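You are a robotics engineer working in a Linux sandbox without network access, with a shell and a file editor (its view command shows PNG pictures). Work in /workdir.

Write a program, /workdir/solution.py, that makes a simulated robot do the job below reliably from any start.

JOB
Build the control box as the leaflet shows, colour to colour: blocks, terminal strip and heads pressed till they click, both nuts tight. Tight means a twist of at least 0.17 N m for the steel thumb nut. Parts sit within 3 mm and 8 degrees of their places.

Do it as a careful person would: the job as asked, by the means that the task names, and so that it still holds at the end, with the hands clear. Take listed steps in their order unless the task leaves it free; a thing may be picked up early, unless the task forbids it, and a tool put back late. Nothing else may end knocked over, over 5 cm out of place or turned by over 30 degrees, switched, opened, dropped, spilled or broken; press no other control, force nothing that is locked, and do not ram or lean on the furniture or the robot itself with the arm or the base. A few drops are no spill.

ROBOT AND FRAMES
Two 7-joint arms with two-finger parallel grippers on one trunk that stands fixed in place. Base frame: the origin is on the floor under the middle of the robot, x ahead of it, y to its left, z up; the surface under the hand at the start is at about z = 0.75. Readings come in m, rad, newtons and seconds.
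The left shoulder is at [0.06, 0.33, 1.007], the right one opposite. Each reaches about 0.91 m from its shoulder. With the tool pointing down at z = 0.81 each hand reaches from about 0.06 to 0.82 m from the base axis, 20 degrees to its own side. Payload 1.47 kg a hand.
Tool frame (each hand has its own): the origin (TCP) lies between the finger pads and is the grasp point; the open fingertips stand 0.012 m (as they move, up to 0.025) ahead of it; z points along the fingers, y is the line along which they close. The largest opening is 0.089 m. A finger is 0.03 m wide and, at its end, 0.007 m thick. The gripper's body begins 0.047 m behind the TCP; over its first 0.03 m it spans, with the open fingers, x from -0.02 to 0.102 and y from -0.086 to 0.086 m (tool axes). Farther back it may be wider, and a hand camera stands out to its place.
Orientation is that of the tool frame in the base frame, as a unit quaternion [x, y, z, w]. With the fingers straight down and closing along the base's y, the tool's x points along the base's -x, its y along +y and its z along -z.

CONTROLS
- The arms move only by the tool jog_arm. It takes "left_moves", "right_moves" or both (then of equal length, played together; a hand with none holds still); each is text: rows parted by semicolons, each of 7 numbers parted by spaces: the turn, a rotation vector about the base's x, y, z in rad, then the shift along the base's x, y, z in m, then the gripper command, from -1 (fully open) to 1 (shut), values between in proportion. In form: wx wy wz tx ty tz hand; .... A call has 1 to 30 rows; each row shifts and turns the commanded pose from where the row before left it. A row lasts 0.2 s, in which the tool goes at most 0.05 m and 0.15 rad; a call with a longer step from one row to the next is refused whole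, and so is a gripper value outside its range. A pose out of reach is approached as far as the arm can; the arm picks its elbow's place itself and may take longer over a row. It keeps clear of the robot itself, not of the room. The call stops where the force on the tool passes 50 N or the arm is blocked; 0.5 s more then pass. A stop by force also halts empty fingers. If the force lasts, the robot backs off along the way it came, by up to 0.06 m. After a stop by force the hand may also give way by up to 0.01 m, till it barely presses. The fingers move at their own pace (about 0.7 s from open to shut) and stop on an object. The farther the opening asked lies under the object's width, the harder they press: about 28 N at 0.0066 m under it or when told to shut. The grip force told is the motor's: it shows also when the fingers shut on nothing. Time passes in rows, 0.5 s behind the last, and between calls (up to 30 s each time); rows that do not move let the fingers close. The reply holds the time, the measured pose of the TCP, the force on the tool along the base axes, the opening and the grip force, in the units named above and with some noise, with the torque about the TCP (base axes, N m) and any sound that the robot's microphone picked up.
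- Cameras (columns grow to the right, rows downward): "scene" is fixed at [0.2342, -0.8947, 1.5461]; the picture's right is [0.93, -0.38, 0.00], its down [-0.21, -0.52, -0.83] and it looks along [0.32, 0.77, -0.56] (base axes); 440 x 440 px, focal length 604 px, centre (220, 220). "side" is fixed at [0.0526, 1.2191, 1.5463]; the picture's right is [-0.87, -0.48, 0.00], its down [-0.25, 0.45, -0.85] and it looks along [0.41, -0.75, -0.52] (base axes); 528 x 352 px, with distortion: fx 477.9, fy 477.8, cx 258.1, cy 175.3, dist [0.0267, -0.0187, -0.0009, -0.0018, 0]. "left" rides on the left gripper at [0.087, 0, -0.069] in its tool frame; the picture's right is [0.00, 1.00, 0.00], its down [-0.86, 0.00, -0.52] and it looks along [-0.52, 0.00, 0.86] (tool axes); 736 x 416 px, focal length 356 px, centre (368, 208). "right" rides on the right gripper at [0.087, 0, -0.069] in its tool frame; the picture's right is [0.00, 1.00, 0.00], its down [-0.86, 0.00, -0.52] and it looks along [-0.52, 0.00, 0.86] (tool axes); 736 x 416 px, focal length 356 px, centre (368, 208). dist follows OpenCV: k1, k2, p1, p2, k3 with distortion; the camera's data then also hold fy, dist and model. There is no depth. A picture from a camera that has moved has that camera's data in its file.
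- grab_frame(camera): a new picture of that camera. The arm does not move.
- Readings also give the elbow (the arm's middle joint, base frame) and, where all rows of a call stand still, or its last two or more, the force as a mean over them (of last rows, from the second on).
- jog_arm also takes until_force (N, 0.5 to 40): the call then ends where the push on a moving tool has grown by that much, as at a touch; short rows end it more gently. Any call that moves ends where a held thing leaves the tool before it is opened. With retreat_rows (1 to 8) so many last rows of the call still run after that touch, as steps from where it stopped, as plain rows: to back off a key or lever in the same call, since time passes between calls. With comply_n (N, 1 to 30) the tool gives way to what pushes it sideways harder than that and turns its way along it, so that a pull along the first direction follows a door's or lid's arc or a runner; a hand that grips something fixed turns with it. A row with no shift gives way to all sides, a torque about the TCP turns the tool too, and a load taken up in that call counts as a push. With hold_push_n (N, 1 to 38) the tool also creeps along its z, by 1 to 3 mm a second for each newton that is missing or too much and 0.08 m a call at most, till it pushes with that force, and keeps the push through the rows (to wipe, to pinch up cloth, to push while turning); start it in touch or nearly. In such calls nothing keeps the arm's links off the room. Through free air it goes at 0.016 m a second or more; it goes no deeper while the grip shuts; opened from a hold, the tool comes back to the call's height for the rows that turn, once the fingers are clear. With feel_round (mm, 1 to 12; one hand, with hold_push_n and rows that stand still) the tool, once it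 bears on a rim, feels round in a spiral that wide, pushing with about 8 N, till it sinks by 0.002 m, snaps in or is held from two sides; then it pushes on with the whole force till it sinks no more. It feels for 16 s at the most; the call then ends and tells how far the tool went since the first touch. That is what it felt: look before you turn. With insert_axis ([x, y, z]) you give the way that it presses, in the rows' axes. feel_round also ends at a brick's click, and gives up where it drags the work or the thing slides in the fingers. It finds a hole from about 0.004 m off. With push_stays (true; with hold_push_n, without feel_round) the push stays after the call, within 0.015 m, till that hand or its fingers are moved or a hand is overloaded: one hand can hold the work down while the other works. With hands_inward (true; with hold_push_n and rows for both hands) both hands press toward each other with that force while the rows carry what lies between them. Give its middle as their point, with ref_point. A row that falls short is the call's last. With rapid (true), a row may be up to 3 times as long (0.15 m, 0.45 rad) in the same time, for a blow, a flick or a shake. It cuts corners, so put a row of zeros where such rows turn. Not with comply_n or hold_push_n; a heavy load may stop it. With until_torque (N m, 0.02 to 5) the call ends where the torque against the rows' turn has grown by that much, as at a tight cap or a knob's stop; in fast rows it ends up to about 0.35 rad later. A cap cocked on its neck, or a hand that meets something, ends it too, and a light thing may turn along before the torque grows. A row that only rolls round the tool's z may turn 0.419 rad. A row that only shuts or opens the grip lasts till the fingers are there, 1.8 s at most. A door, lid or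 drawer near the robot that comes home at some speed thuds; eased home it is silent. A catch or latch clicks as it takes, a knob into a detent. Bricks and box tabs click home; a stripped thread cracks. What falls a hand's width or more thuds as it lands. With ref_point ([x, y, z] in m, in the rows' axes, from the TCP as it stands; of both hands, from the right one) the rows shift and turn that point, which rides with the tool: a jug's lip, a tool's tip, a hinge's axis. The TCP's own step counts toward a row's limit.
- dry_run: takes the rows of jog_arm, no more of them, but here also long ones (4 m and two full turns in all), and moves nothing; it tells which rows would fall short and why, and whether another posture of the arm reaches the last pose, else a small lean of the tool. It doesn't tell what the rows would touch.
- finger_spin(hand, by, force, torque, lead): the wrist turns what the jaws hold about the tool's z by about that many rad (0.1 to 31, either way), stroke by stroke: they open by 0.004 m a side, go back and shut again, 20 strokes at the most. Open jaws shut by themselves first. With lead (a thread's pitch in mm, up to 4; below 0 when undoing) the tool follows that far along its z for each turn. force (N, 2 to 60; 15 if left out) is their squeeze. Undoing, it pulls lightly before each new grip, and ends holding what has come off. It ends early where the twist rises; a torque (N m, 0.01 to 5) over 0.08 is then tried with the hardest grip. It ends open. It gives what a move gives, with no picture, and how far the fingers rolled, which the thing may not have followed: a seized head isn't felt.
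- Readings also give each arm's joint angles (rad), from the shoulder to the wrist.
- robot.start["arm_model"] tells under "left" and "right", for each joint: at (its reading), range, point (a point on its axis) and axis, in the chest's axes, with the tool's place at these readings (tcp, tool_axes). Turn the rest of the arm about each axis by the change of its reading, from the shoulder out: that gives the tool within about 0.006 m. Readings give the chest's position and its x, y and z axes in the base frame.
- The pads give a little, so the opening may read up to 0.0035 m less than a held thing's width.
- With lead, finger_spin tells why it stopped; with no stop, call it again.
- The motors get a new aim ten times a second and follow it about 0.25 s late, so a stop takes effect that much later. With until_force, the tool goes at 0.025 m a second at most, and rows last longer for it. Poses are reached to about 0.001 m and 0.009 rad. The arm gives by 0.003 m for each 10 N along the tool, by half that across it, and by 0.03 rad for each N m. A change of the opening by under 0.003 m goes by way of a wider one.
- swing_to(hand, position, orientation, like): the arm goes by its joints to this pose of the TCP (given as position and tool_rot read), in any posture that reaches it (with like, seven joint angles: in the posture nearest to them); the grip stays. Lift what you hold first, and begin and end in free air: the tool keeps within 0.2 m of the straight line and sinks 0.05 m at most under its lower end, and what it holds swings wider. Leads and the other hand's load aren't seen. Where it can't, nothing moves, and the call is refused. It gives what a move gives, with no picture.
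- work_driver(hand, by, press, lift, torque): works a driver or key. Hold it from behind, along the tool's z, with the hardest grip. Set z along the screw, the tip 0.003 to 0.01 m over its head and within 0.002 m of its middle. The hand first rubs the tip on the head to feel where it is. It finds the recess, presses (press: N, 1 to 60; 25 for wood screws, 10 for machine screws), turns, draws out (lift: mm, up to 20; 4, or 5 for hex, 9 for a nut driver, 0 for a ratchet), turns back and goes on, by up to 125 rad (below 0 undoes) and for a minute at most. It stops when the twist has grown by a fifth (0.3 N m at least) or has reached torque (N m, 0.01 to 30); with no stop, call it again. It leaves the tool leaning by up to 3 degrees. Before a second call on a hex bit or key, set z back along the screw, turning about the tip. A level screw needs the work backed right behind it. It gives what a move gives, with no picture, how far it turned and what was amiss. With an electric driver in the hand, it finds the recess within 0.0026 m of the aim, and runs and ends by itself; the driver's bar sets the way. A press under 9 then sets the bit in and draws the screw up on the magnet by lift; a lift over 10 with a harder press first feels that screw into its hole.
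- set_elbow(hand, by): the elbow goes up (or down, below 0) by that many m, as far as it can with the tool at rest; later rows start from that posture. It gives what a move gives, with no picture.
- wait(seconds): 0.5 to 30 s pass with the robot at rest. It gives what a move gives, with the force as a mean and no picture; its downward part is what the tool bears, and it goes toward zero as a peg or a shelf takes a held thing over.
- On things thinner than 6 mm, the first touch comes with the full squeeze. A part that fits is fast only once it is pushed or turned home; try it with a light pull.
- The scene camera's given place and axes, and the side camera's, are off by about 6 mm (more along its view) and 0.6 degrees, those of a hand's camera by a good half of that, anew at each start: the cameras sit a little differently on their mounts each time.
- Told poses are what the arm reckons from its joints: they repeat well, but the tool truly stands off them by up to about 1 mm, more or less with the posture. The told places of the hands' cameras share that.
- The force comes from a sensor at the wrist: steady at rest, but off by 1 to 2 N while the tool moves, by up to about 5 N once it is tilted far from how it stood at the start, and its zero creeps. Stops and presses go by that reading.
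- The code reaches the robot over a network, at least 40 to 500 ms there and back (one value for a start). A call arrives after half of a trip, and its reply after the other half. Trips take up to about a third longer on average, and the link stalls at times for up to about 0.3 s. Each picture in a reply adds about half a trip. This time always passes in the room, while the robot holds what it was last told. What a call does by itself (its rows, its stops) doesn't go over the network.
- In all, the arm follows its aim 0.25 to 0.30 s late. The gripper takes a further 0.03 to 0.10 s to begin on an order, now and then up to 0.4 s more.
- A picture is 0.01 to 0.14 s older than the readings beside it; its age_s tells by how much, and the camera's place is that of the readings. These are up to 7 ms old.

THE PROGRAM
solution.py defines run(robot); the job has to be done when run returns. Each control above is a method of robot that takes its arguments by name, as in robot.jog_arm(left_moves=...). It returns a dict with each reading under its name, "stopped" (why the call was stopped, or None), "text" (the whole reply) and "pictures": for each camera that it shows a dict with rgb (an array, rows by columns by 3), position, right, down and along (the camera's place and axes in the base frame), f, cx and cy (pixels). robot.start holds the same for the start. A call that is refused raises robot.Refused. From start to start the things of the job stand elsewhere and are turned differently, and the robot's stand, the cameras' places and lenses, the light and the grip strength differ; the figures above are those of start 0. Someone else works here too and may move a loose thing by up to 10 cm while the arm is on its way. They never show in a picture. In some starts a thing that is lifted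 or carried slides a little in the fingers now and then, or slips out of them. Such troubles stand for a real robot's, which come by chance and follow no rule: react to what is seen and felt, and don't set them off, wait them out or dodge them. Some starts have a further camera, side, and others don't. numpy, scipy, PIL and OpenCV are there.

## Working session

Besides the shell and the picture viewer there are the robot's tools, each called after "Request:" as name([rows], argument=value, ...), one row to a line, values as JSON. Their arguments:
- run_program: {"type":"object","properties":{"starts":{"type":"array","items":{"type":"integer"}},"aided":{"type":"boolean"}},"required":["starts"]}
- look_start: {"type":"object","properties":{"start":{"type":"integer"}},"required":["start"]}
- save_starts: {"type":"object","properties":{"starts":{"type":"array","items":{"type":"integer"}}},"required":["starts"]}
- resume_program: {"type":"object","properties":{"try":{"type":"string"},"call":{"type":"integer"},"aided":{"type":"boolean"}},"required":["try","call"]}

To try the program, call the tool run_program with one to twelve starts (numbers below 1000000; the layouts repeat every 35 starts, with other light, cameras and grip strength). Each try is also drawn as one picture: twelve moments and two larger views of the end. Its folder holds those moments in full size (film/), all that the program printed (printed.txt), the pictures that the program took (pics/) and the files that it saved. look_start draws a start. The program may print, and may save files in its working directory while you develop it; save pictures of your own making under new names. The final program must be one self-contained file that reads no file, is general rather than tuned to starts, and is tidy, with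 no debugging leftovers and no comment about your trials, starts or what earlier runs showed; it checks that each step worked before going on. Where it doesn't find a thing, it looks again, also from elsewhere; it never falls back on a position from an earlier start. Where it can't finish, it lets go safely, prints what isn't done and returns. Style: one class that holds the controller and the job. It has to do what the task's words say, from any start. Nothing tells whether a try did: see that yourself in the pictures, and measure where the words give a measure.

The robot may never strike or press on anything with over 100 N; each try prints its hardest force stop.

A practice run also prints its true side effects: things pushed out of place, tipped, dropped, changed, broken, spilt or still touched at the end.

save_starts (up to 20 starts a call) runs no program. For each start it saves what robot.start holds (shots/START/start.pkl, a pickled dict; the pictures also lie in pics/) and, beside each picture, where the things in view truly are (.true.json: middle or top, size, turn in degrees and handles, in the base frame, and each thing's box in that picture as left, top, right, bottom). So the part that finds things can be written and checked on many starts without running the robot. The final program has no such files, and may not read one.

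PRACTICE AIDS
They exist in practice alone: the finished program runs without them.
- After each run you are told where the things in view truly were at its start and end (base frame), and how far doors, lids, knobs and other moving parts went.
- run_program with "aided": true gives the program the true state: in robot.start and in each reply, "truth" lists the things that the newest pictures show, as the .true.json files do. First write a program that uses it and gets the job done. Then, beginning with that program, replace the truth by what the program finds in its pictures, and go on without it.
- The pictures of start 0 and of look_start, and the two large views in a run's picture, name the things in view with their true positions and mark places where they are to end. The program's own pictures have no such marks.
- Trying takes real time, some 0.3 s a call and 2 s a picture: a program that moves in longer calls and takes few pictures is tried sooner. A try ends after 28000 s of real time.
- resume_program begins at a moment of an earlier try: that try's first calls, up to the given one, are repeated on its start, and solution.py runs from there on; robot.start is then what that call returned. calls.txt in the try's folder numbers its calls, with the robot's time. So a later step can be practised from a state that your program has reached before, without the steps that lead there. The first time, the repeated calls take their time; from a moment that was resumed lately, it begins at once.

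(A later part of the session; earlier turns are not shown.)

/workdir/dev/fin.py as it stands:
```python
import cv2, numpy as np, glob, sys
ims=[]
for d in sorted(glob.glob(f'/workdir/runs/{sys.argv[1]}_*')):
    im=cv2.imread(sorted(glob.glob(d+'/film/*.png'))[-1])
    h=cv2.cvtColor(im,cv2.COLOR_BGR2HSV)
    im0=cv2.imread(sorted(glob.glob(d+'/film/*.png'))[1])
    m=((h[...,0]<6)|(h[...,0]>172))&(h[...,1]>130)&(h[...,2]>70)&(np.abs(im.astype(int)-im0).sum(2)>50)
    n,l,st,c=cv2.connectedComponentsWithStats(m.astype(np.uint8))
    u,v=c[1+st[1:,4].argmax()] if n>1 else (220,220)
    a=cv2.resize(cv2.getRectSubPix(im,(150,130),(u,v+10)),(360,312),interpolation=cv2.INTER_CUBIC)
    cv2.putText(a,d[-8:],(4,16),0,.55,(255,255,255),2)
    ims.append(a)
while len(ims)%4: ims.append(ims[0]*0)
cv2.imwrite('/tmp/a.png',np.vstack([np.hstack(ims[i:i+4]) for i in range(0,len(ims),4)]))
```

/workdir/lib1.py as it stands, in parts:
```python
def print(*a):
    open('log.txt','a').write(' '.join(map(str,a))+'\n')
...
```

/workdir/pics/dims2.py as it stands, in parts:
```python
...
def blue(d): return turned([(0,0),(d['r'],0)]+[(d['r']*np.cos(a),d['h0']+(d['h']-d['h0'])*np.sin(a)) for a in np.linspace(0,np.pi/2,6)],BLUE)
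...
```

Request:
run_program(starts=[324,325,326,327,328,329,330,331,332,333,334,335])

```text
start 324: the program ran to its end; ended at 1232 s after 711 calls; force stops 0; side effects: none; picture: runs/054_start324/film.png
truly, at the start (base frame, m): control box base middle [0.665, -0.028, 0.781], turned -92.0 degrees; cable gland middle [0.748, 0.177, 0.758], turned 28.0 degrees; control box cover middle [0.653, 0.376, 0.775], turned 153.0 degrees; button collar middle [0.518, -0.364, 0.755], turned -138.0 degrees; plunger middle [0.421, -0.01, 0.77], turned -5.0 degrees; button collar middle [0.449, -0.22, 0.755], turned -58.0 degrees; plunger middle [0.556, -0.23, 0.77], turned -45.0 degrees; button collar middle [0.774, -0.078, 0.755], turned 161.0 degrees; pilot lamp middle [0.641, -0.42, 0.77], turned 119.0 degrees; contact block middle [0.52, 0.17, 0.768], turned -168.0 degrees; contact block middle [0.561, 0.084, 0.768], turned 37.0 degrees; contact block middle [0.622, 0.188, 0.768], turned -62.0 degrees; terminal strip middle [0.697, 0.14, 0.766], turned -21.0 degrees; steel thumb nut middle [0.719, -0.359, 0.757], turned 77.0 degrees; steel thumb nut middle [0.53, -0.183, 0.757], turned 118.0 degrees; stop mushroom middle [0.557, -0.034, 0.767], turned 146.0 degrees
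truly, at the end (base frame, m): control box base middle [0.664, -0.027, 0.781], turned -93.0 degrees; cable gland middle [0.658, -0.156, 0.765], turned -93.0 degrees; control box cover middle [0.664, -0.026, 0.799], turned -93.0 degrees; button collar middle [0.664, -0.026, 0.809], turned -80.0 degrees; plunger middle [0.667, 0.025, 0.814], turned 2.0 degrees; button collar middle [0.666, 0.025, 0.809], turned -61.0 degrees; plunger middle [0.664, -0.027, 0.814], turned -30.0 degrees; button collar middle [0.661, -0.078, 0.809], turned -142.0 degrees; pilot lamp middle [0.661, -0.079, 0.814], turned 161.0 degrees; contact block middle [0.666, 0.025, 0.776], turned 88.0 degrees; contact block middle [0.664, -0.027, 0.776], turned 87.0 degrees; contact block middle [0.661, -0.079, 0.776], turned -93.0 degrees; terminal strip middle [0.663, -0.053, 0.774], turned -92.0 degrees; steel thumb nut middle [0.659, -0.124, 0.811], turned 111.0 degrees; steel thumb nut middle [0.668, 0.07, 0.811], turned 79.0 degrees; stop mushroom middle [0.667, 0.025, 0.832], turned -172.0 degrees
The control box is built.

start 325: the program ran to its end; ended at 1180 s after 656 calls; force stops 0; side effects: none; picture: runs/054_start325/film.png
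truly, at the start (base frame, m): control box base middle [0.626, 0.138, 0.781], turned -86.0 degrees; cable gland middle [0.527, 0.389, 0.758], turned 121.0 degrees; control box cover middle [0.786, 0.455, 0.775], turned 165.0 degrees; button collar middle [0.451, -0.105, 0.755], turned 46.0 degrees; plunger middle [0.765, 0.162, 0.77], turned -81.0 degrees; button collar middle [0.706, 0.133, 0.755], turned -122.0 degrees; plunger middle [0.558, 0.079, 0.77], turned -31.0 degrees; button collar middle [0.703, -0.071, 0.755], turned -42.0 degrees; pilot lamp middle [0.529, 0.184, 0.77], turned -57.0 degrees; contact block middle [0.5, 0.135, 0.768], turned 159.0 degrees; contact block middle [0.518, 0.27, 0.768], turned -3.0 degrees; contact block middle [0.501, 0.322, 0.768], turned 115.0 degrees; terminal strip middle [0.699, 0.339, 0.766], turned -58.0 degrees; steel thumb nut middle [0.475, 0.002, 0.757], turned -9.0 degrees; steel thumb nut middle [0.551, 0.012, 0.757], turned 177.0 degrees; stop mushroom middle [0.624, -0.044, 0.767], turned 114.0 degrees
truly, at the end (base frame, m): control box base middle [0.627, 0.137, 0.781], turned -87.0 degrees; cable gland middle [0.634, 0.009, 0.765], turned -87.0 degrees; control box cover middle [0.628, 0.138, 0.799], turned -87.0 degrees; button collar middle [0.625, 0.189, 0.809], turned 35.0 degrees; plunger middle [0.628, 0.137, 0.814], turned -77.0 degrees; button collar middle [0.629, 0.137, 0.809], turned -179.0 degrees; plunger middle [0.625, 0.19, 0.814], turned -13.0 degrees; button collar middle [0.631, 0.086, 0.809], turned 6.0 degrees; pilot lamp middle [0.63, 0.086, 0.814], turned -72.0 degrees; contact block middle [0.624, 0.189, 0.776], turned 93.0 degrees; contact block middle [0.627, 0.137, 0.776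], turned 93.0 degrees; contact block middle [0.63, 0.086, 0.776], turned 93.0 degrees; terminal strip middle [0.628, 0.112, 0.774], turned -87.0 degrees; steel thumb nut middle [0.622, 0.234, 0.811], turned -42.0 degrees; steel thumb nut middle [0.632, 0.041, 0.811], turned 96.0 degrees; stop mushroom middle [0.625, 0.189, 0.832], turned 178.0 degrees
The control box is built.

start 326: the program ran to its end; ended at 1337 s after 661 calls; force stops 0; side effects: none; picture: runs/054_start326/film.png
truly, at the start (base frame, m): control box base middle [0.705, -0.091, 0.781], turned 116.0 degrees; cable gland middle [0.607, 0.323, 0.758], turned 179.0 degrees; control box cover middle [0.743, 0.236, 0.775], turned 90.0 degrees; button collar middle [0.578, -0.176, 0.755], turned -164.0 degrees; plunger middle [0.511, -0.027, 0.77], turned 29.0 degrees; button collar middle [0.814, -0.421, 0.755], turned -115.0 degrees; plunger middle [0.534, -0.07, 0.77], turned 135.0 degrees; button collar middle [0.759, -0.283, 0.755], turned 122.0 degrees; pilot lamp middle [0.739, -0.41, 0.77], turned 169.0 degrees; contact block middle [0.562, 0.114, 0.768], turned 51.0 degrees; contact block middle [0.598, 0.384, 0.768], turned 159.0 degrees; contact block middle [0.464, 0.062, 0.768], turned 98.0 degrees; terminal strip middle [0.616, 0.163, 0.766], turned 154.0 degrees; steel thumb nut middle [0.414, -0.125, 0.757], turned -4.0 degrees; steel thumb nut middle [0.502, -0.164, 0.757], turned 90.0 degrees; stop mushroom middle [0.611, -0.3, 0.767], turned -149.0 degrees
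truly, at the end (base frame, m): control box base middle [0.664, -0.105, 0.781], turned 120.0 degrees; cable gland middle [0.6, 0.007, 0.765], turned 120.0 degrees; control box cover middle [0.665, -0.105, 0.799], turned 120.0 degrees; button collar middle [0.691, -0.15, 0.809], turned -165.0 degrees; plunger middle [0.666, -0.105, 0.814], turned 14.0 degrees; button collar middle [0.64, -0.06, 0.809], turned -160.0 degrees; plunger middle [0.691, -0.15, 0.814], turned 117.0 degrees; button collar middle [0.665, -0.105, 0.809], turned 152.0 degrees; pilot lamp middle [0.64, -0.06, 0.814], turned -159.0 degrees; contact block middle [0.69, -0.15, 0.776], turned -60.0 degrees; contact block middle [0.664, -0.105, 0.776], turned 120.0 degrees; contact block middle [0.638, -0.06, 0.776], turned 120.0 degrees; terminal strip middle [0.651, -0.083, 0.774], turned 120.0 degrees; steel thumb nut middle [0.712, -0.189, 0.811], turned -88.0 degrees; steel thumb nut middle [0.616, -0.021, 0.811], turned 20.0 degrees; stop mushroom middle [0.691, -0.15, 0.832], turned -134.0 degrees
The control box is built.

start 327: the program ran to its end; ended at 1087 s after 656 calls; force stops 0; side effects: none; picture: runs/054_start327/film.png
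truly, at the start (base frame, m): control box base middle [0.592, -0.016, 0.781], turned -91.0 degrees; cable gland middle [0.61, 0.158, 0.758], turned 10.0 degrees; control box cover middle [0.538, 0.336, 0.775], turned -7.0 degrees; button collar middle [0.674, -0.147, 0.755], turned 88.0 degrees; plunger middle [0.439, -0.026, 0.77], turned -115.0 degrees; button collar middle [0.758, 0.003, 0.755], turned 67.0 degrees; plunger middle [0.494, -0.174, 0.77], turned -113.0 degrees; button collar middle [0.676, -0.312, 0.755], turned 17.0 degrees; pilot lamp middle [0.507, 0.132, 0.77], turned -115.0 degrees; contact block middle [0.476, 0.257, 0.768], turned -165.0 degrees; contact block middle [0.769, -0.082, 0.768], turned -86.0 degrees; contact block middle [0.51, 0.067, 0.768], turned -170.0 degrees; terminal strip middle [0.526, 0.2, 0.766], turned 40.0 degrees; steel thumb nut middle [0.683, -0.028, 0.757], turned -129.0 degrees; steel thumb nut middle [0.451, -0.147, 0.757], turned -12.0 degrees; stop mushroom middle [0.591, -0.192, 0.767], turned 106.0 degrees
truly, at the end (base frame, m): control box base middle [0.592, -0.017, 0.781], turned -91.0 degrees; cable gland middle [0.589, -0.146, 0.765], turned -91.0 degrees; control box cover middle [0.591, -0.017, 0.799], turned -91.0 degrees; button collar middle [0.592, 0.035, 0.809], turned 132.0 degrees; plunger middle [0.593, 0.035, 0.814], turned -139.0 degrees; button collar middle [0.591, -0.069, 0.809], turned 125.0 degrees; plunger middle [0.591, -0.017, 0.814], turned -97.0 degrees; button collar middle [0.592, -0.016, 0.809], turned 76.0 degrees; pilot lamp middle [0.59, -0.069, 0.814], turned -128.0 degrees; contact block middle [0.593, 0.035, 0.776], turned 88.0 degrees; contact block middle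 [0.592, -0.017, 0.776], turned -92.0 degrees; contact block middle [0.59, -0.069, 0.776], turned -91.0 degrees; terminal strip middle [0.591, -0.043, 0.774], turned -91.0 degrees; steel thumb nut middle [0.589, -0.114, 0.811], turned -126.0 degrees; steel thumb nut middle [0.594, 0.08, 0.811], turned -51.0 degrees; stop mushroom middle [0.593, 0.035, 0.832], turned 74.0 degrees
The control box is built.

start 328: the program ran to its end; ended at 1384 s after 653 calls; force stops 0; side effects: none; picture: runs/054_start328/film.png
truly, at the start (base frame, m): control box base middle [0.637, -0.045, 0.781], turned 90.0 degrees; cable gland middle [0.599, 0.229, 0.758], turned 159.0 degrees; control box cover middle [0.61, 0.43, 0.775], turned 163.0 degrees; button collar middle [0.686, -0.222, 0.755], turned -54.0 degrees; plunger middle [0.786, -0.143, 0.77], turned -16.0 degrees; button collar middle [0.895, -0.273, 0.755], turned -105.0 degrees; plunger middle [0.456, -0.265, 0.77], turned 7.0 degrees; button collar middle [0.742, -0.087, 0.755], turned 84.0 degrees; pilot lamp middle [0.584, -0.299, 0.77], turned 57.0 degrees; contact block middle [0.691, 0.241, 0.768], turned 75.0 degrees; contact block middle [0.436, -0.047, 0.768], turned -109.0 degrees; contact block middle [0.727, 0.044, 0.768], turned 58.0 degrees; terminal strip middle [0.648, 0.176, 0.766], turned 144.0 degrees; steel thumb nut middle [0.533, -0.32, 0.757], turned 13.0 degrees; steel thumb nut middle [0.518, 0.032, 0.757], turned -87.0 degrees; stop mushroom middle [0.547, -0.026, 0.767], turned -168.0 degrees
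truly, at the end (base frame, m): control box base middle [0.637, -0.046, 0.781], turned 89.0 degrees; cable gland middle [0.639, 0.083, 0.765], turned 89.0 degrees; control box cover middle [0.637, -0.046, 0.799], turned 89.0 degrees; button collar middle [0.637, -0.097, 0.809], turned 19.0 degrees; plunger middle [0.638, -0.046, 0.814], turned -105.0 degrees; button collar middle [0.638, 0.007, 0.809], turned -107.0 degrees; plunger middle [0.636, -0.098, 0.814], turned 17.0 degrees; button collar middle [0.638, -0.045, 0.809], turned 129.0 degrees; pilot lamp middle [0.638, 0.006, 0.814], turned 90.0 degrees; contact block middle [0.636, -0.098, 0.776], turned 89.0 degrees; contact block middle [0.637, -0.046, 0.776], turned -91.0 degrees; contact block middle [0.638, 0.006, 0.776], turned 89.0 degrees; terminal strip middle [0.637, -0.02, 0.774], turned 90.0 degrees; steel thumb nut middle [0.636, -0.143, 0.811], turned 53.0 degrees; steel thumb nut middle [0.638, 0.051, 0.811], turned -126.0 degrees; stop mushroom middle [0.636, -0.098, 0.832], turned 56.0 degrees
The control box is built.

start 329: the program ran to its end; ended at 1230 s after 656 calls; force stops 0; side effects: none; picture: runs/054_start329/film.png
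truly, at the start (base frame, m): control box base middle [0.565, 0.15, 0.781], turned -90.0 degrees; cable gland middle [0.475, 0.214, 0.758], turned -115.0 degrees; control box cover middle [0.521, 0.469, 0.775], turned 11.0 degrees; button collar middle [0.677, 0.077, 0.755], turned 40.0 degrees; plunger middle [0.532, 0.329, 0.77], turned -129.0 degrees; button collar middle [0.449, 0.086, 0.755], turned -179.0 degrees; plunger middle [0.42, -0.108, 0.77], turned 106.0 degrees; button collar middle [0.749, 0.034, 0.755], turned -111.0 degrees; pilot lamp middle [0.683, -0.065, 0.77], turned -157.0 degrees; contact block middle [0.592, 0.348, 0.768], turned -10.0 degrees; contact block middle [0.657, 0.161, 0.768], turned -145.0 degrees; contact block middle [0.394, 0.314, 0.768], turned -165.0 degrees; terminal strip middle [0.664, 0.283, 0.766], turned -154.0 degrees; steel thumb nut middle [0.492, 0.276, 0.757], turned -133.0 degrees; steel thumb nut middle [0.772, -0.302, 0.757], turned 145.0 degrees; stop mushroom middle [0.405, 0.155, 0.767], turned 142.0 degrees
truly, at the end (base frame, m): control box base middle [0.565, 0.149, 0.781], turned -90.0 degrees; cable gland middle [0.565, 0.02, 0.765], turned -90.0 degrees; control box cover middle [0.566, 0.149, 0.799], turned -90.0 degrees; button collar middle [0.565, 0.2, 0.809], turned -5.0 degrees; plunger middle [0.566, 0.202, 0.814], turned -141.0 degrees; button collar middle [0.566, 0.149, 0.809], turned -179.0 degrees; plunger middle [0.565, 0.149, 0.814], turned 132.0 degrees; button collar middle [0.566, 0.097, 0.809], turned -126.0 degrees; pilot lamp middle [0.566, 0.097, 0.814], turned -144.0 degrees; contact block middle [0.565, 0.201, 0.776], turned -90.0 degrees; contact block middle [0.565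, 0.149, 0.776], turned -90.0 degrees; contact block middle [0.565, 0.097, 0.776], turned 91.0 degrees; terminal strip middle [0.565, 0.123, 0.774], turned 90.0 degrees; steel thumb nut middle [0.565, 0.246, 0.811], turned 144.0 degrees; steel thumb nut middle [0.565, 0.052, 0.811], turned -128.0 degrees; stop mushroom middle [0.565, 0.201, 0.832], turned 157.0 degrees
The control box is built.

start 330: the program ran to its end; ended at 1468 s after 760 calls; force stops 0; side effects: none; picture: runs/054_start330/film.png
truly, at the start (base frame, m): control box base middle [0.622, -0.083, 0.781], turned -1.0 degrees; cable gland middle [0.746, 0.115, 0.758], turned 124.0 degrees; control box cover middle [0.667, 0.188, 0.775], turned 90.0 degrees; button collar middle [0.776, -0.217, 0.755], turned 115.0 degrees; plunger middle [0.492, -0.016, 0.77], turned -22.0 degrees; button collar middle [0.686, -0.328, 0.755], turned -102.0 degrees; plunger middle [0.64, 0.014, 0.77], turned -59.0 degrees; button collar middle [0.489, -0.345, 0.755], turned -80.0 degrees; pilot lamp middle [0.61, -0.285, 0.77], turned -142.0 degrees; contact block middle [0.419, -0.037, 0.768], turned 34.0 degrees; contact block middle [0.474, 0.21, 0.768], turned -126.0 degrees; contact block middle [0.794, -0.116, 0.768], turned -96.0 degrees; terminal strip middle [0.479, 0.104, 0.766], turned 70.0 degrees; steel thumb nut middle [0.457, -0.148, 0.757], turned -147.0 degrees; steel thumb nut middle [0.55, -0.291, 0.757], turned 53.0 degrees; stop mushroom middle [0.482, 0.045, 0.767], turned 112.0 degrees
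truly, at the end (base frame, m): control box base middle [0.556, -0.064, 0.781], turned 80.0 degrees; cable gland middle [0.578, 0.064, 0.765], turned 80.0 degrees; control box cover middle [0.556, -0.064, 0.799], turned 80.0 degrees; button collar middle [0.565, -0.012, 0.809], turned 19.0 degrees; plunger middle [0.556, -0.063, 0.814], turned 1.0 degrees; button collar middle [0.548, -0.115, 0.809], turned -53.0 degrees; plunger middle [0.547, -0.115, 0.814], turned -66.0 degrees; button collar middle [0.556, -0.064, 0.809], turned -29.0 degrees; pilot lamp middle [0.565, -0.013, 0.814], turned -101.0 degrees; contact block middle [0.547, -0.115, 0.776], turned 81.0 degrees; contact block middle [0.556, -0.064, 0.776], turned -99.0 degrees; contact block middle [0.565, -0.012, 0.776], turned -100.0 degrees; terminal strip middle [0.56, -0.038, 0.774], turned 80.0 degrees; steel thumb nut middle [0.539, -0.159, 0.811], turned 155.0 degrees; steel thumb nut middle [0.573, 0.032, 0.811], turned 82.0 degrees; stop mushroom middle [0.547, -0.115, 0.832], turned 102.0 degrees
Trying again, as the blue block slipped out of the fingers.
Trying again, as stopped in row 1 (right hand): the held thing left the tool; the commanded pose is now the measured one.
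The control box is built.

start 331: the program ran to its end; ended at 1292 s after 697 calls; force stops 0; side effects: none; picture: runs/054_start331/film.png
truly, at the start (base frame, m): control box base middle [0.443, -0.087, 0.781], turned 50.0 degrees; cable gland middle [0.4, 0.149, 0.758], turned 10.0 degrees; control box cover middle [0.594, 0.342, 0.775], turned -147.0 degrees; button collar middle [0.612, -0.184, 0.755], turned 0.0 degrees; plunger middle [0.612, -0.121, 0.77], turned 121.0 degrees; button collar middle [0.597, -0.029, 0.755], turned 118.0 degrees; plunger middle [0.737, -0.297, 0.77], turned -21.0 degrees; button collar middle [0.425, -0.275, 0.755], turned -87.0 degrees; pilot lamp middle [0.664, -0.076, 0.77], turned 7.0 degrees; contact block middle [0.507, 0.173, 0.768], turned -173.0 degrees; contact block middle [0.322, 0.133, 0.768], turned -11.0 degrees; contact block middle [0.448, 0.319, 0.768], turned -173.0 degrees; terminal strip middle [0.483, 0.064, 0.766], turned -116.0 degrees; steel thumb nut middle [0.649, 0.038, 0.757], turned -165.0 degrees; steel thumb nut middle [0.625, -0.282, 0.757], turned -165.0 degrees; stop mushroom middle [0.53, -0.31, 0.767], turned 60.0 degrees
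truly, at the end (base frame, m): control box base middle [0.441, -0.086, 0.781], turned 51.0 degrees; cable gland middle [0.523, 0.013, 0.765], turned 51.0 degrees; control box cover middle [0.44, -0.087, 0.799], turned 51.0 degrees; button collar middle [0.474, -0.046, 0.809], turned -9.0 degrees; plunger middle [0.407, -0.127, 0.814], turned 139.0 degrees; button collar middle [0.408, -0.126, 0.809], turned 124.0 degrees; plunger middle [0.441, -0.087, 0.814], turned 150.0 degrees; button collar middle [0.441, -0.086, 0.809], turned -67.0 degrees; pilot lamp middle [0.473, -0.047, 0.814], turned -16.0 degrees; contact block middle [0.408, -0.126, 0.776], turned -129.0 degrees; contact block middle [0.441, -0.086, 0.776], turned -129.0 degrees; contact block middle [0.474, -0.046, 0.776], turned 51.0 degrees; terminal strip middle [0.457, -0.066, 0.774], turned -129.0 degrees; steel thumb nut middle [0.379, -0.161, 0.811], turned 132.0 degrees; steel thumb nut middle [0.502, -0.011, 0.811], turned -153.0 degrees; stop mushroom middle [0.407, -0.127, 0.832], turned 96.0 degrees
Trying again, as the terminal strip slipped out of the fingers.
The control box is built.

start 332: the program ran to its end; ended at 1177 s after 684 calls; force stops 0; side effects: none; picture: runs/054_start332/film.png
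truly, at the start (base frame, m): control box base middle [0.683, 0.032, 0.781], turned 14.0 degrees; cable gland middle [0.624, 0.381, 0.758], turned 112.0 degrees; control box cover middle [0.724, 0.369, 0.775], turned -105.0 degrees; button collar middle [0.796, -0.09, 0.755], turned 111.0 degrees; plunger middle [0.522, 0.105, 0.77], turned -70.0 degrees; button collar middle [0.474, -0.198, 0.755], turned -12.0 degrees; plunger middle [0.83, -0.169, 0.77], turned 135.0 degrees; button collar middle [0.707, -0.358, 0.755], turned -48.0 degrees; pilot lamp middle [0.662, -0.056, 0.77], turned 175.0 degrees; contact block middle [0.587, 0.218, 0.768], turned 100.0 degrees; contact block middle [0.518, 0.048, 0.768], turned -109.0 degrees; contact block middle [0.632, 0.127, 0.768], turned -40.0 degrees; terminal strip middle [0.73, 0.205, 0.766], turned -170.0 degrees; steel thumb nut middle [0.6, -0.074, 0.757], turned 88.0 degrees; steel thumb nut middle [0.54, -0.06, 0.757], turned -162.0 degrees; stop mushroom middle [0.701, -0.172, 0.767], turned 113.0 degrees
truly, at the end (base frame, m): control box base middle [0.459, -0.023, 0.781], turned -80.0 degrees; cable gland middle [0.482, -0.15, 0.765], turned -80.0 degrees; control box cover middle [0.458, -0.023, 0.799], turned -80.0 degrees; button collar middle [0.468, -0.074, 0.809], turned -164.0 degrees; plunger middle [0.449, 0.028, 0.814], turned -77.0 degrees; button collar middle [0.448, 0.027, 0.809], turned 13.0 degrees; plunger middle [0.458, -0.023, 0.814], turned 159.0 degrees; button collar middle [0.458, -0.023, 0.809], turned 23.0 degrees; pilot lamp middle [0.467, -0.074, 0.814], turned -177.0 degrees; contact block middle [0.45, 0.028, 0.776], turned 100.0 degrees; contact block middle [0.459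, -0.023, 0.776], turned -80.0 degrees; contact block middle [0.468, -0.074, 0.776], turned -79.0 degrees; terminal strip middle [0.463, -0.048, 0.774], turned 100.0 degrees; steel thumb nut middle [0.442, 0.073, 0.811], turned 43.0 degrees; steel thumb nut middle [0.476, -0.118, 0.811], turned 110.0 degrees; stop mushroom middle [0.449, 0.028, 0.832], turned 154.0 degrees
The control box is built.

start 333: the program ran to its end; ended at 1083 s after 656 calls; force stops 0; side effects: none; picture: runs/054_start333/film.png
truly, at the start (base frame, m): control box base middle [0.561, -0.003, 0.781], turned -91.0 degrees; cable gland middle [0.411, 0.139, 0.758], turned 58.0 degrees; control box cover middle [0.674, 0.191, 0.775], turned 94.0 degrees; button collar middle [0.462, -0.128, 0.755], turned 118.0 degrees; plunger middle [0.695, -0.451, 0.77], turned -9.0 degrees; button collar middle [0.644, -0.203, 0.755], turned -127.0 degrees; plunger middle [0.677, -0.1, 0.77], turned 150.0 degrees; button collar middle [0.657, -0.03, 0.755], turned 177.0 degrees; pilot lamp middle [0.396, -0.193, 0.77], turned -49.0 degrees; contact block middle [0.519, 0.283, 0.768], turned -114.0 degrees; contact block middle [0.395, 0.277, 0.768], turned -157.0 degrees; contact block middle [0.52, 0.371, 0.768], turned -51.0 degrees; terminal strip middle [0.569, 0.16, 0.766], turned 124.0 degrees; steel thumb nut middle [0.451, -0.225, 0.757], turned -33.0 degrees; steel thumb nut middle [0.406, 0.011, 0.757], turned -179.0 degrees; stop mushroom middle [0.625, -0.344, 0.767], turned 19.0 degrees
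truly, at the end (base frame, m): control box base middle [0.562, -0.004, 0.781], turned -91.0 degrees; cable gland middle [0.56, -0.134, 0.765], turned -91.0 degrees; control box cover middle [0.563, -0.004, 0.799], turned -91.0 degrees; button collar middle [0.565, 0.048, 0.809], turned 86.0 degrees; plunger middle [0.564, 0.048, 0.814], turned 54.0 degrees; button collar middle [0.563, -0.004, 0.809], turned -82.0 degrees; plunger middle [0.563, -0.004, 0.814], turned 120.0 degrees; button collar middle [0.562, -0.056, 0.809], turned -124.0 degrees; pilot lamp middle [0.562, -0.056, 0.814], turned -34.0 degrees; contact block middle [0.563, 0.048, 0.776], turned 89.0 degrees; contact block middle [0.562, -0.004, 0.776], turned -91.0 degrees; contact block middle [0.562, -0.056, 0.776], turned -91.0 degrees; terminal strip middle [0.562, -0.03, 0.774], turned 90.0 degrees; steel thumb nut middle [0.561, -0.101, 0.811], turned -58.0 degrees; steel thumb nut middle [0.564, 0.093, 0.811], turned 143.0 degrees; stop mushroom middle [0.564, 0.048, 0.832], turned 63.0 degrees
The control box is built.

start 334: the program ran to its end; ended at 1251 s after 690 calls; force stops 0; side effects: none; picture: runs/054_start334/film.png
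truly, at the start (base frame, m): control box base middle [0.639, 0.179, 0.781], turned -146.0 degrees; cable gland middle [0.487, 0.305, 0.758], turned 162.0 degrees; control box cover middle [0.702, 0.445, 0.775], turned 96.0 degrees; button collar middle [0.377, 0.065, 0.755], turned -75.0 degrees; plunger middle [0.498, -0.028, 0.77], turned 33.0 degrees; button collar middle [0.848, -0.176, 0.755], turned -159.0 degrees; plunger middle [0.46, 0.076, 0.77], turned 86.0 degrees; button collar middle [0.591, -0.225, 0.755], turned 133.0 degrees; pilot lamp middle [0.533, 0.057, 0.77], turned 164.0 degrees; contact block middle [0.556, 0.306, 0.768], turned 65.0 degrees; contact block middle [0.458, 0.397, 0.768], turned 19.0 degrees; contact block middle [0.678, 0.047, 0.768], turned -139.0 degrees; terminal strip middle [0.477, 0.129, 0.766], turned 10.0 degrees; steel thumb nut middle [0.392, -0.167, 0.757], turned -16.0 degrees; steel thumb nut middle [0.576, 0.05, 0.757], turned -2.0 degrees; stop mushroom middle [0.462, -0.08, 0.767], turned 150.0 degrees
truly, at the end (base frame, m): control box base middle [0.639, 0.178, 0.781], turned -146.0 degrees; cable gland middle [0.532, 0.106, 0.765], turned -146.0 degrees; control box cover middle [0.639, 0.178, 0.799], turned -146.0 degrees; button collar middle [0.683, 0.207, 0.809], turned -26.0 degrees; plunger middle [0.639, 0.177, 0.814], turned 67.0 degrees; button collar middle [0.596, 0.149, 0.809], turned -91.0 degrees; plunger middle [0.683, 0.207, 0.814], turned 107.0 degrees; button collar middle [0.64, 0.178, 0.809], turned -163.0 degrees; pilot lamp middle [0.597, 0.149, 0.814], turned -144.0 degrees; contact block middle [0.682, 0.207, 0.776], turned 34.0 degrees; contact block middle [0.639, 0.178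, 0.776], turned 34.0 degrees; contact block middle [0.596, 0.149, 0.776], turned -146.0 degrees; terminal strip middle [0.617, 0.164, 0.774], turned 34.0 degrees; steel thumb nut middle [0.719, 0.233, 0.811], turned 26.0 degrees; steel thumb nut middle [0.558, 0.124, 0.811], turned 22.0 degrees; stop mushroom middle [0.682, 0.207, 0.832], turned -176.0 degrees
Trying again, as the fingers did not get hold of the red block.
The control box is built.

start 335: the program ran to its end; ended at 1082 s after 639 calls; force stops 0; side effects: none; picture: runs/054_start335/film.png
truly, at the start (base frame, m): control box base middle [0.519, -0.03, 0.781], turned -89.0 degrees; cable gland middle [0.345, 0.268, 0.758], turned 57.0 degrees; control box cover middle [0.453, 0.267, 0.775], turned 85.0 degrees; button collar middle [0.596, -0.227, 0.755], turned -145.0 degrees; plunger middle [0.48, -0.222, 0.77], turned -107.0 degrees; button collar middle [0.694, -0.435, 0.755], turned -32.0 degrees; plunger middle [0.602, -0.057, 0.77], turned 42.0 degrees; button collar middle [0.619, -0.11, 0.755], turned -90.0 degrees; pilot lamp middle [0.41, -0.203, 0.77], turned 131.0 degrees; contact block middle [0.696, 0.218, 0.768], turned 176.0 degrees; contact block middle [0.371, 0.201, 0.768], turned -110.0 degrees; contact block middle [0.338, -0.111, 0.768], turned 69.0 degrees; terminal strip middle [0.34, 0.032, 0.766], turned 71.0 degrees; steel thumb nut middle [0.564, -0.307, 0.757], turned -154.0 degrees; steel thumb nut middle [0.666, -0.294, 0.757], turned -178.0 degrees; stop mushroom middle [0.406, -0.089, 0.767], turned 124.0 degrees
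truly, at the end (base frame, m): control box base middle [0.517, -0.031, 0.781], turned -90.0 degrees; cable gland middle [0.518, -0.16, 0.765], turned -90.0 degrees; control box cover middle [0.517, -0.031, 0.799], turned -90.0 degrees; button collar middle [0.517, 0.021, 0.809], turned -100.0 degrees; plunger middle [0.517, -0.032, 0.814], turned -93.0 degrees; button collar middle [0.518, -0.031, 0.809], turned 44.0 degrees; plunger middle [0.517, 0.02, 0.814], turned 45.0 degrees; button collar middle [0.517, -0.083, 0.809], turned 1.0 degrees; pilot lamp middle [0.517, -0.083, 0.814], turned 146.0 degrees; contact block middle [0.517, 0.021, 0.776], turned -90.0 degrees; contact block middle [0.517, -0.031, 0.776], turned -90.0 degrees; contact block middle [0.518, -0.083, 0.776], turned 90.0 degrees; terminal strip middle [0.517, -0.057, 0.774], turned 90.0 degrees; steel thumb nut middle [0.517, 0.066, 0.811], turned -116.0 degrees; steel thumb nut middle [0.518, -0.128, 0.811], turned -140.0 degrees; stop mushroom middle [0.517, 0.021, 0.832], turned 109.0 degrees
The control box is built.
```

```bash
cd /workdir && python dev/fin2.py 054 && python dev/fin.py 054; ls runs/054_start330 | head -20; grep -n -i spin runs/054_start330/calls.txt | head -30 | cut -c1-300; cat dev/fin2.py
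```

```text
calls.txt
film
film.png
pics
printed.txt
solution.py
368:368 670.7 s finger_spin
372:372 680.5 s finger_spin
376:376 690.7 s finger_spin
380:380 700.4 s finger_spin
384:384 710.5 s finger_spin
388:388 726.4 s finger_spin
392:392 736.4 s finger_spin
396:396 746.9 s finger_spin
400:400 765.1 s finger_spin
404:404 781.8 s finger_spin
408:408 793.0 s finger_spin
412:412 804.4 s finger_spin
505:505 973.1 s finger_spin
509:509 982.9 s finger_spin
513:513 992.9 s finger_spin
517:517 1003.0 s finger_spin
521:521 1012.9 s finger_spin
525:525 1028.8 s finger_spin
529:529 1039.6 s finger_spin
533:533 1059.5 s finger_spin
537:537 1074.8 s finger_spin
541:541 1092.3 s finger_spin
545:545 1103.1 s finger_spin
import cv2, numpy as np, glob, sys, re
ims=[]
for d in sorted(glob.glob(f'/workdir/runs/{sys.argv[1]}_*')):
    f=max(glob.glob(d+'/pics/*_left.png')+glob.glob(d+'/pics/*_right.png'),key=lambda f:int(f.split('/')[-1].split('_')[0]))
    a=cv2.resize(cv2.imread(f),(552,312),interpolation=cv2.INTER_AREA)
    cv2.putText(a,d.split('_')[-1],(4,16),0,.55,(255,255,255),2)
    ims.append(a)
while len(ims)%3: ims.append(ims[0]*0)
cv2.imwrite('/tmp/b.png',np.vstack([np.hstack(ims[i:i+3]) for i in range(0,len(ims),3)]))
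```

View /tmp/b.png

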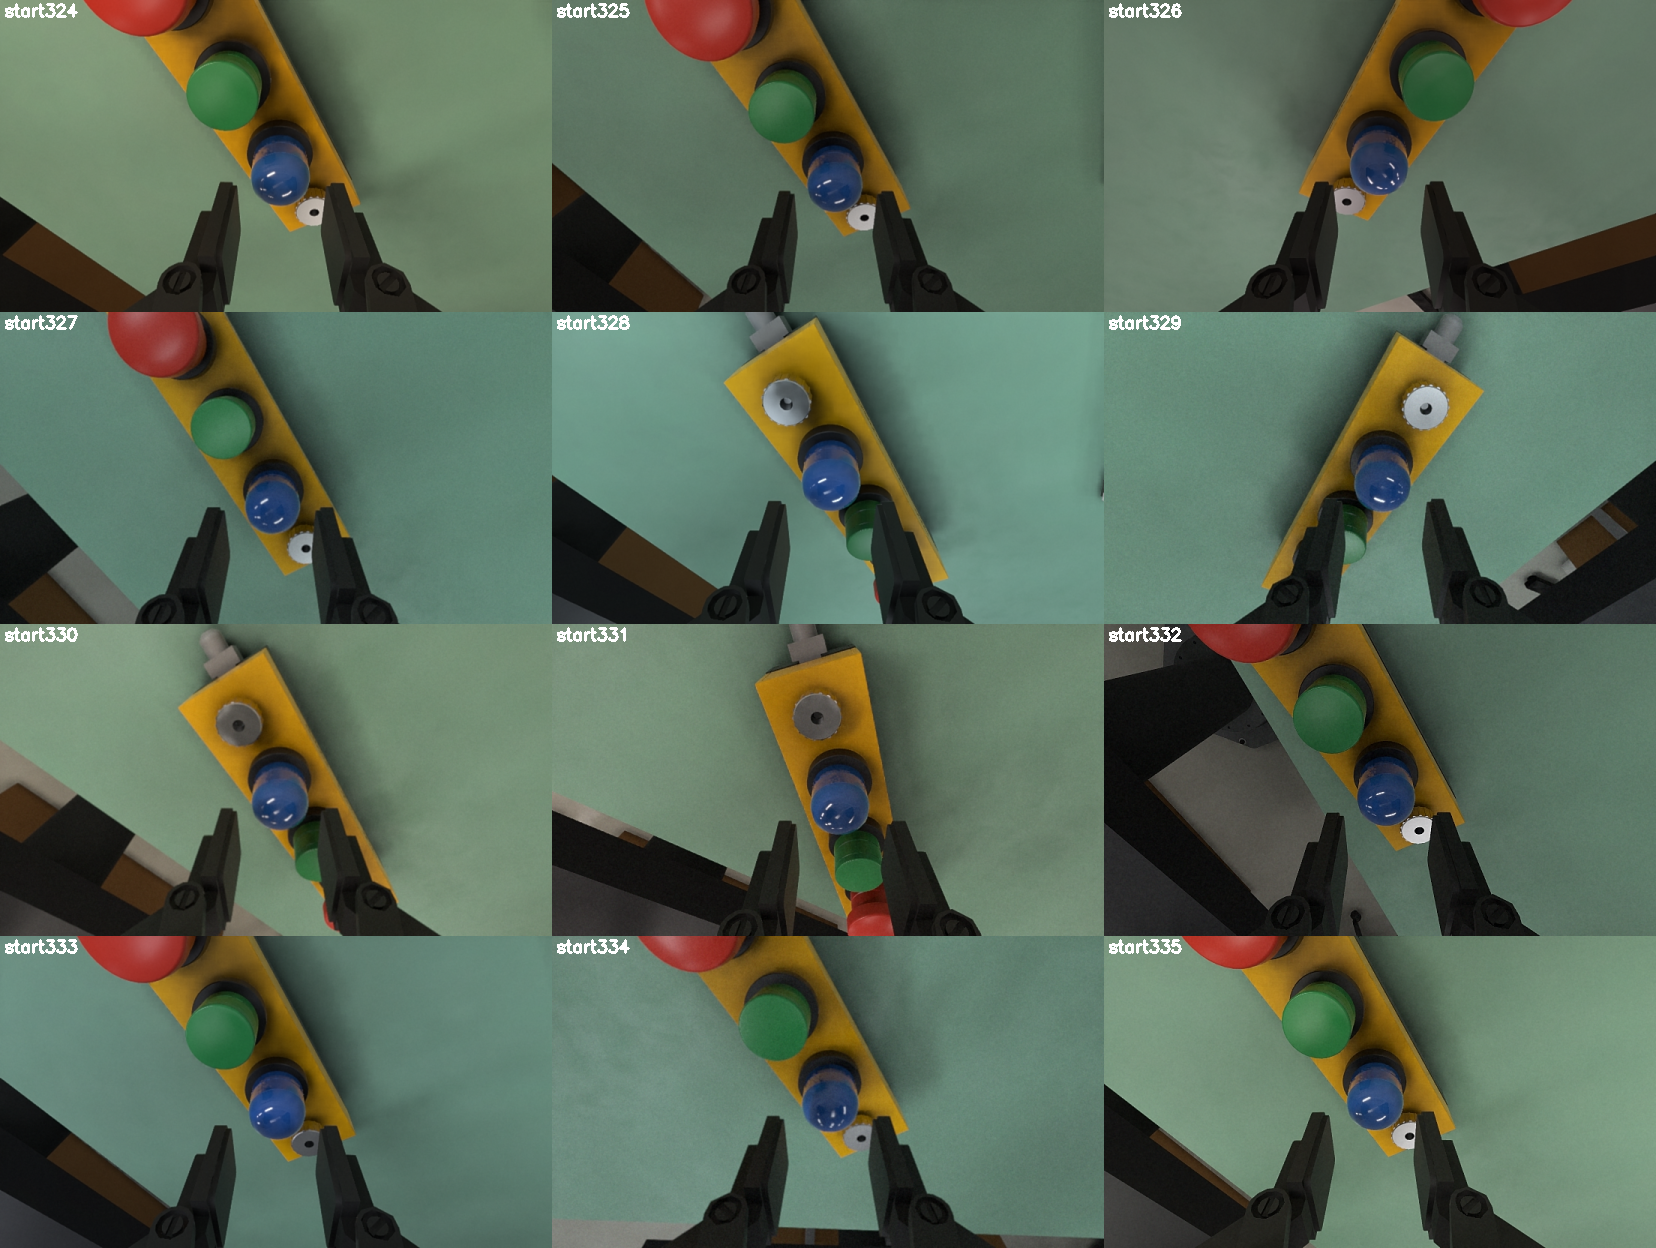

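View /tmp/a.png

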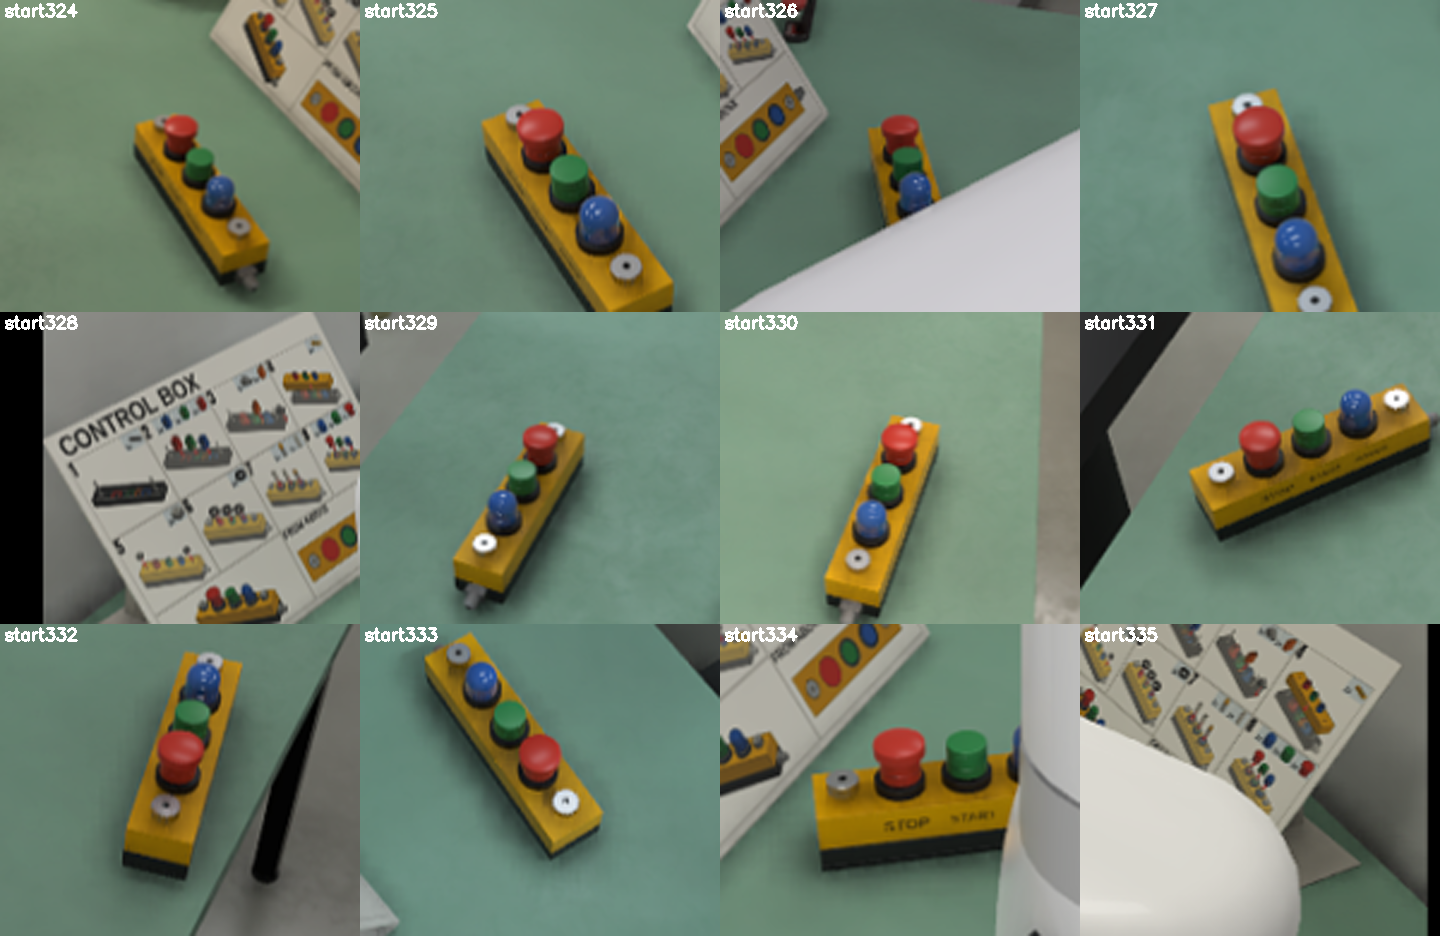

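```bash
cd /workdir && cat > /tmp/s.py <<'EOF'
import cv2, numpy as np, glob, sys
def pics(d): return sorted(glob.glob(d+'/pics/*_left.png')+glob.glob(d+'/pics/*_right.png'),key=lambda f:int(f.split('/')[-1].split('_')[0]))
d='/workdir/runs/054_start330'
fs=pics(d)[18:]
print(len(fs))
ims=[]
for f in fs[:88]:
    a=cv2.resize(cv2.imread(f),(230,130),interpolation=cv2.INTER_AREA)
    cv2.putText(a,f.split('/')[-1][:-4],(3,12),0,.4,(255,255,255),1); ims.append(a)
while len(ims)%8: ims.append(ims[0]*0)
cv2.imwrite('/tmp/a.png',np.vstack([np.hstack(ims[i:i+8]) for i in range(0,len(ims),8)]))
# open base with most of the red, green, blue and orange in sight
ims=[]
for d in sorted(glob.glob('/workdir/runs/054_*')):
    calls=[l.split() for l in open(d+'/calls.txt')]
    first=next(i for i,c in enumerate(calls) if 'finger_spin' in c)
    n=sum('grab_frame' in ' '.join(c) for c in calls[:first])
    best=None
    for f in pics(d)[30:n+2]:
        im=cv2.imread(f); h,s,v=cv2.split(cv2.cvtColor(im,cv2.COLOR_BGR2HSV))
        red=(((h<5)|(h>172))&(s>130)&(v>50)); blue=((h>100)&(h<125)&(s>130)&(v>40)); yel=((h>15)&(h<32)&(s>170)&(v>70)); org=((h>=6)&(h<=14)&(s>170)&(v>70))
        if min(red.sum(),blue.sum(),org.sum())<150 or yel.sum()>6000: continue
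        best=f
    a=cv2.resize(cv2.imread(best),(552,312),interpolation=cv2.INTER_AREA) if best else np.zeros((312,552,3),np.uint8)
    cv2.putText(a,d.split('_')[-1]+' '+(best or '').split('/')[-1],(4,16),0,.55,(255,255,255),2); ims.append(a)
cv2.imwrite('/tmp/b.png',np.vstack([np.hstack(ims[i:i+3]) for i in range(0,len(ims),3)]))
EOF
python /tmp/s.py
```

```text
84
```

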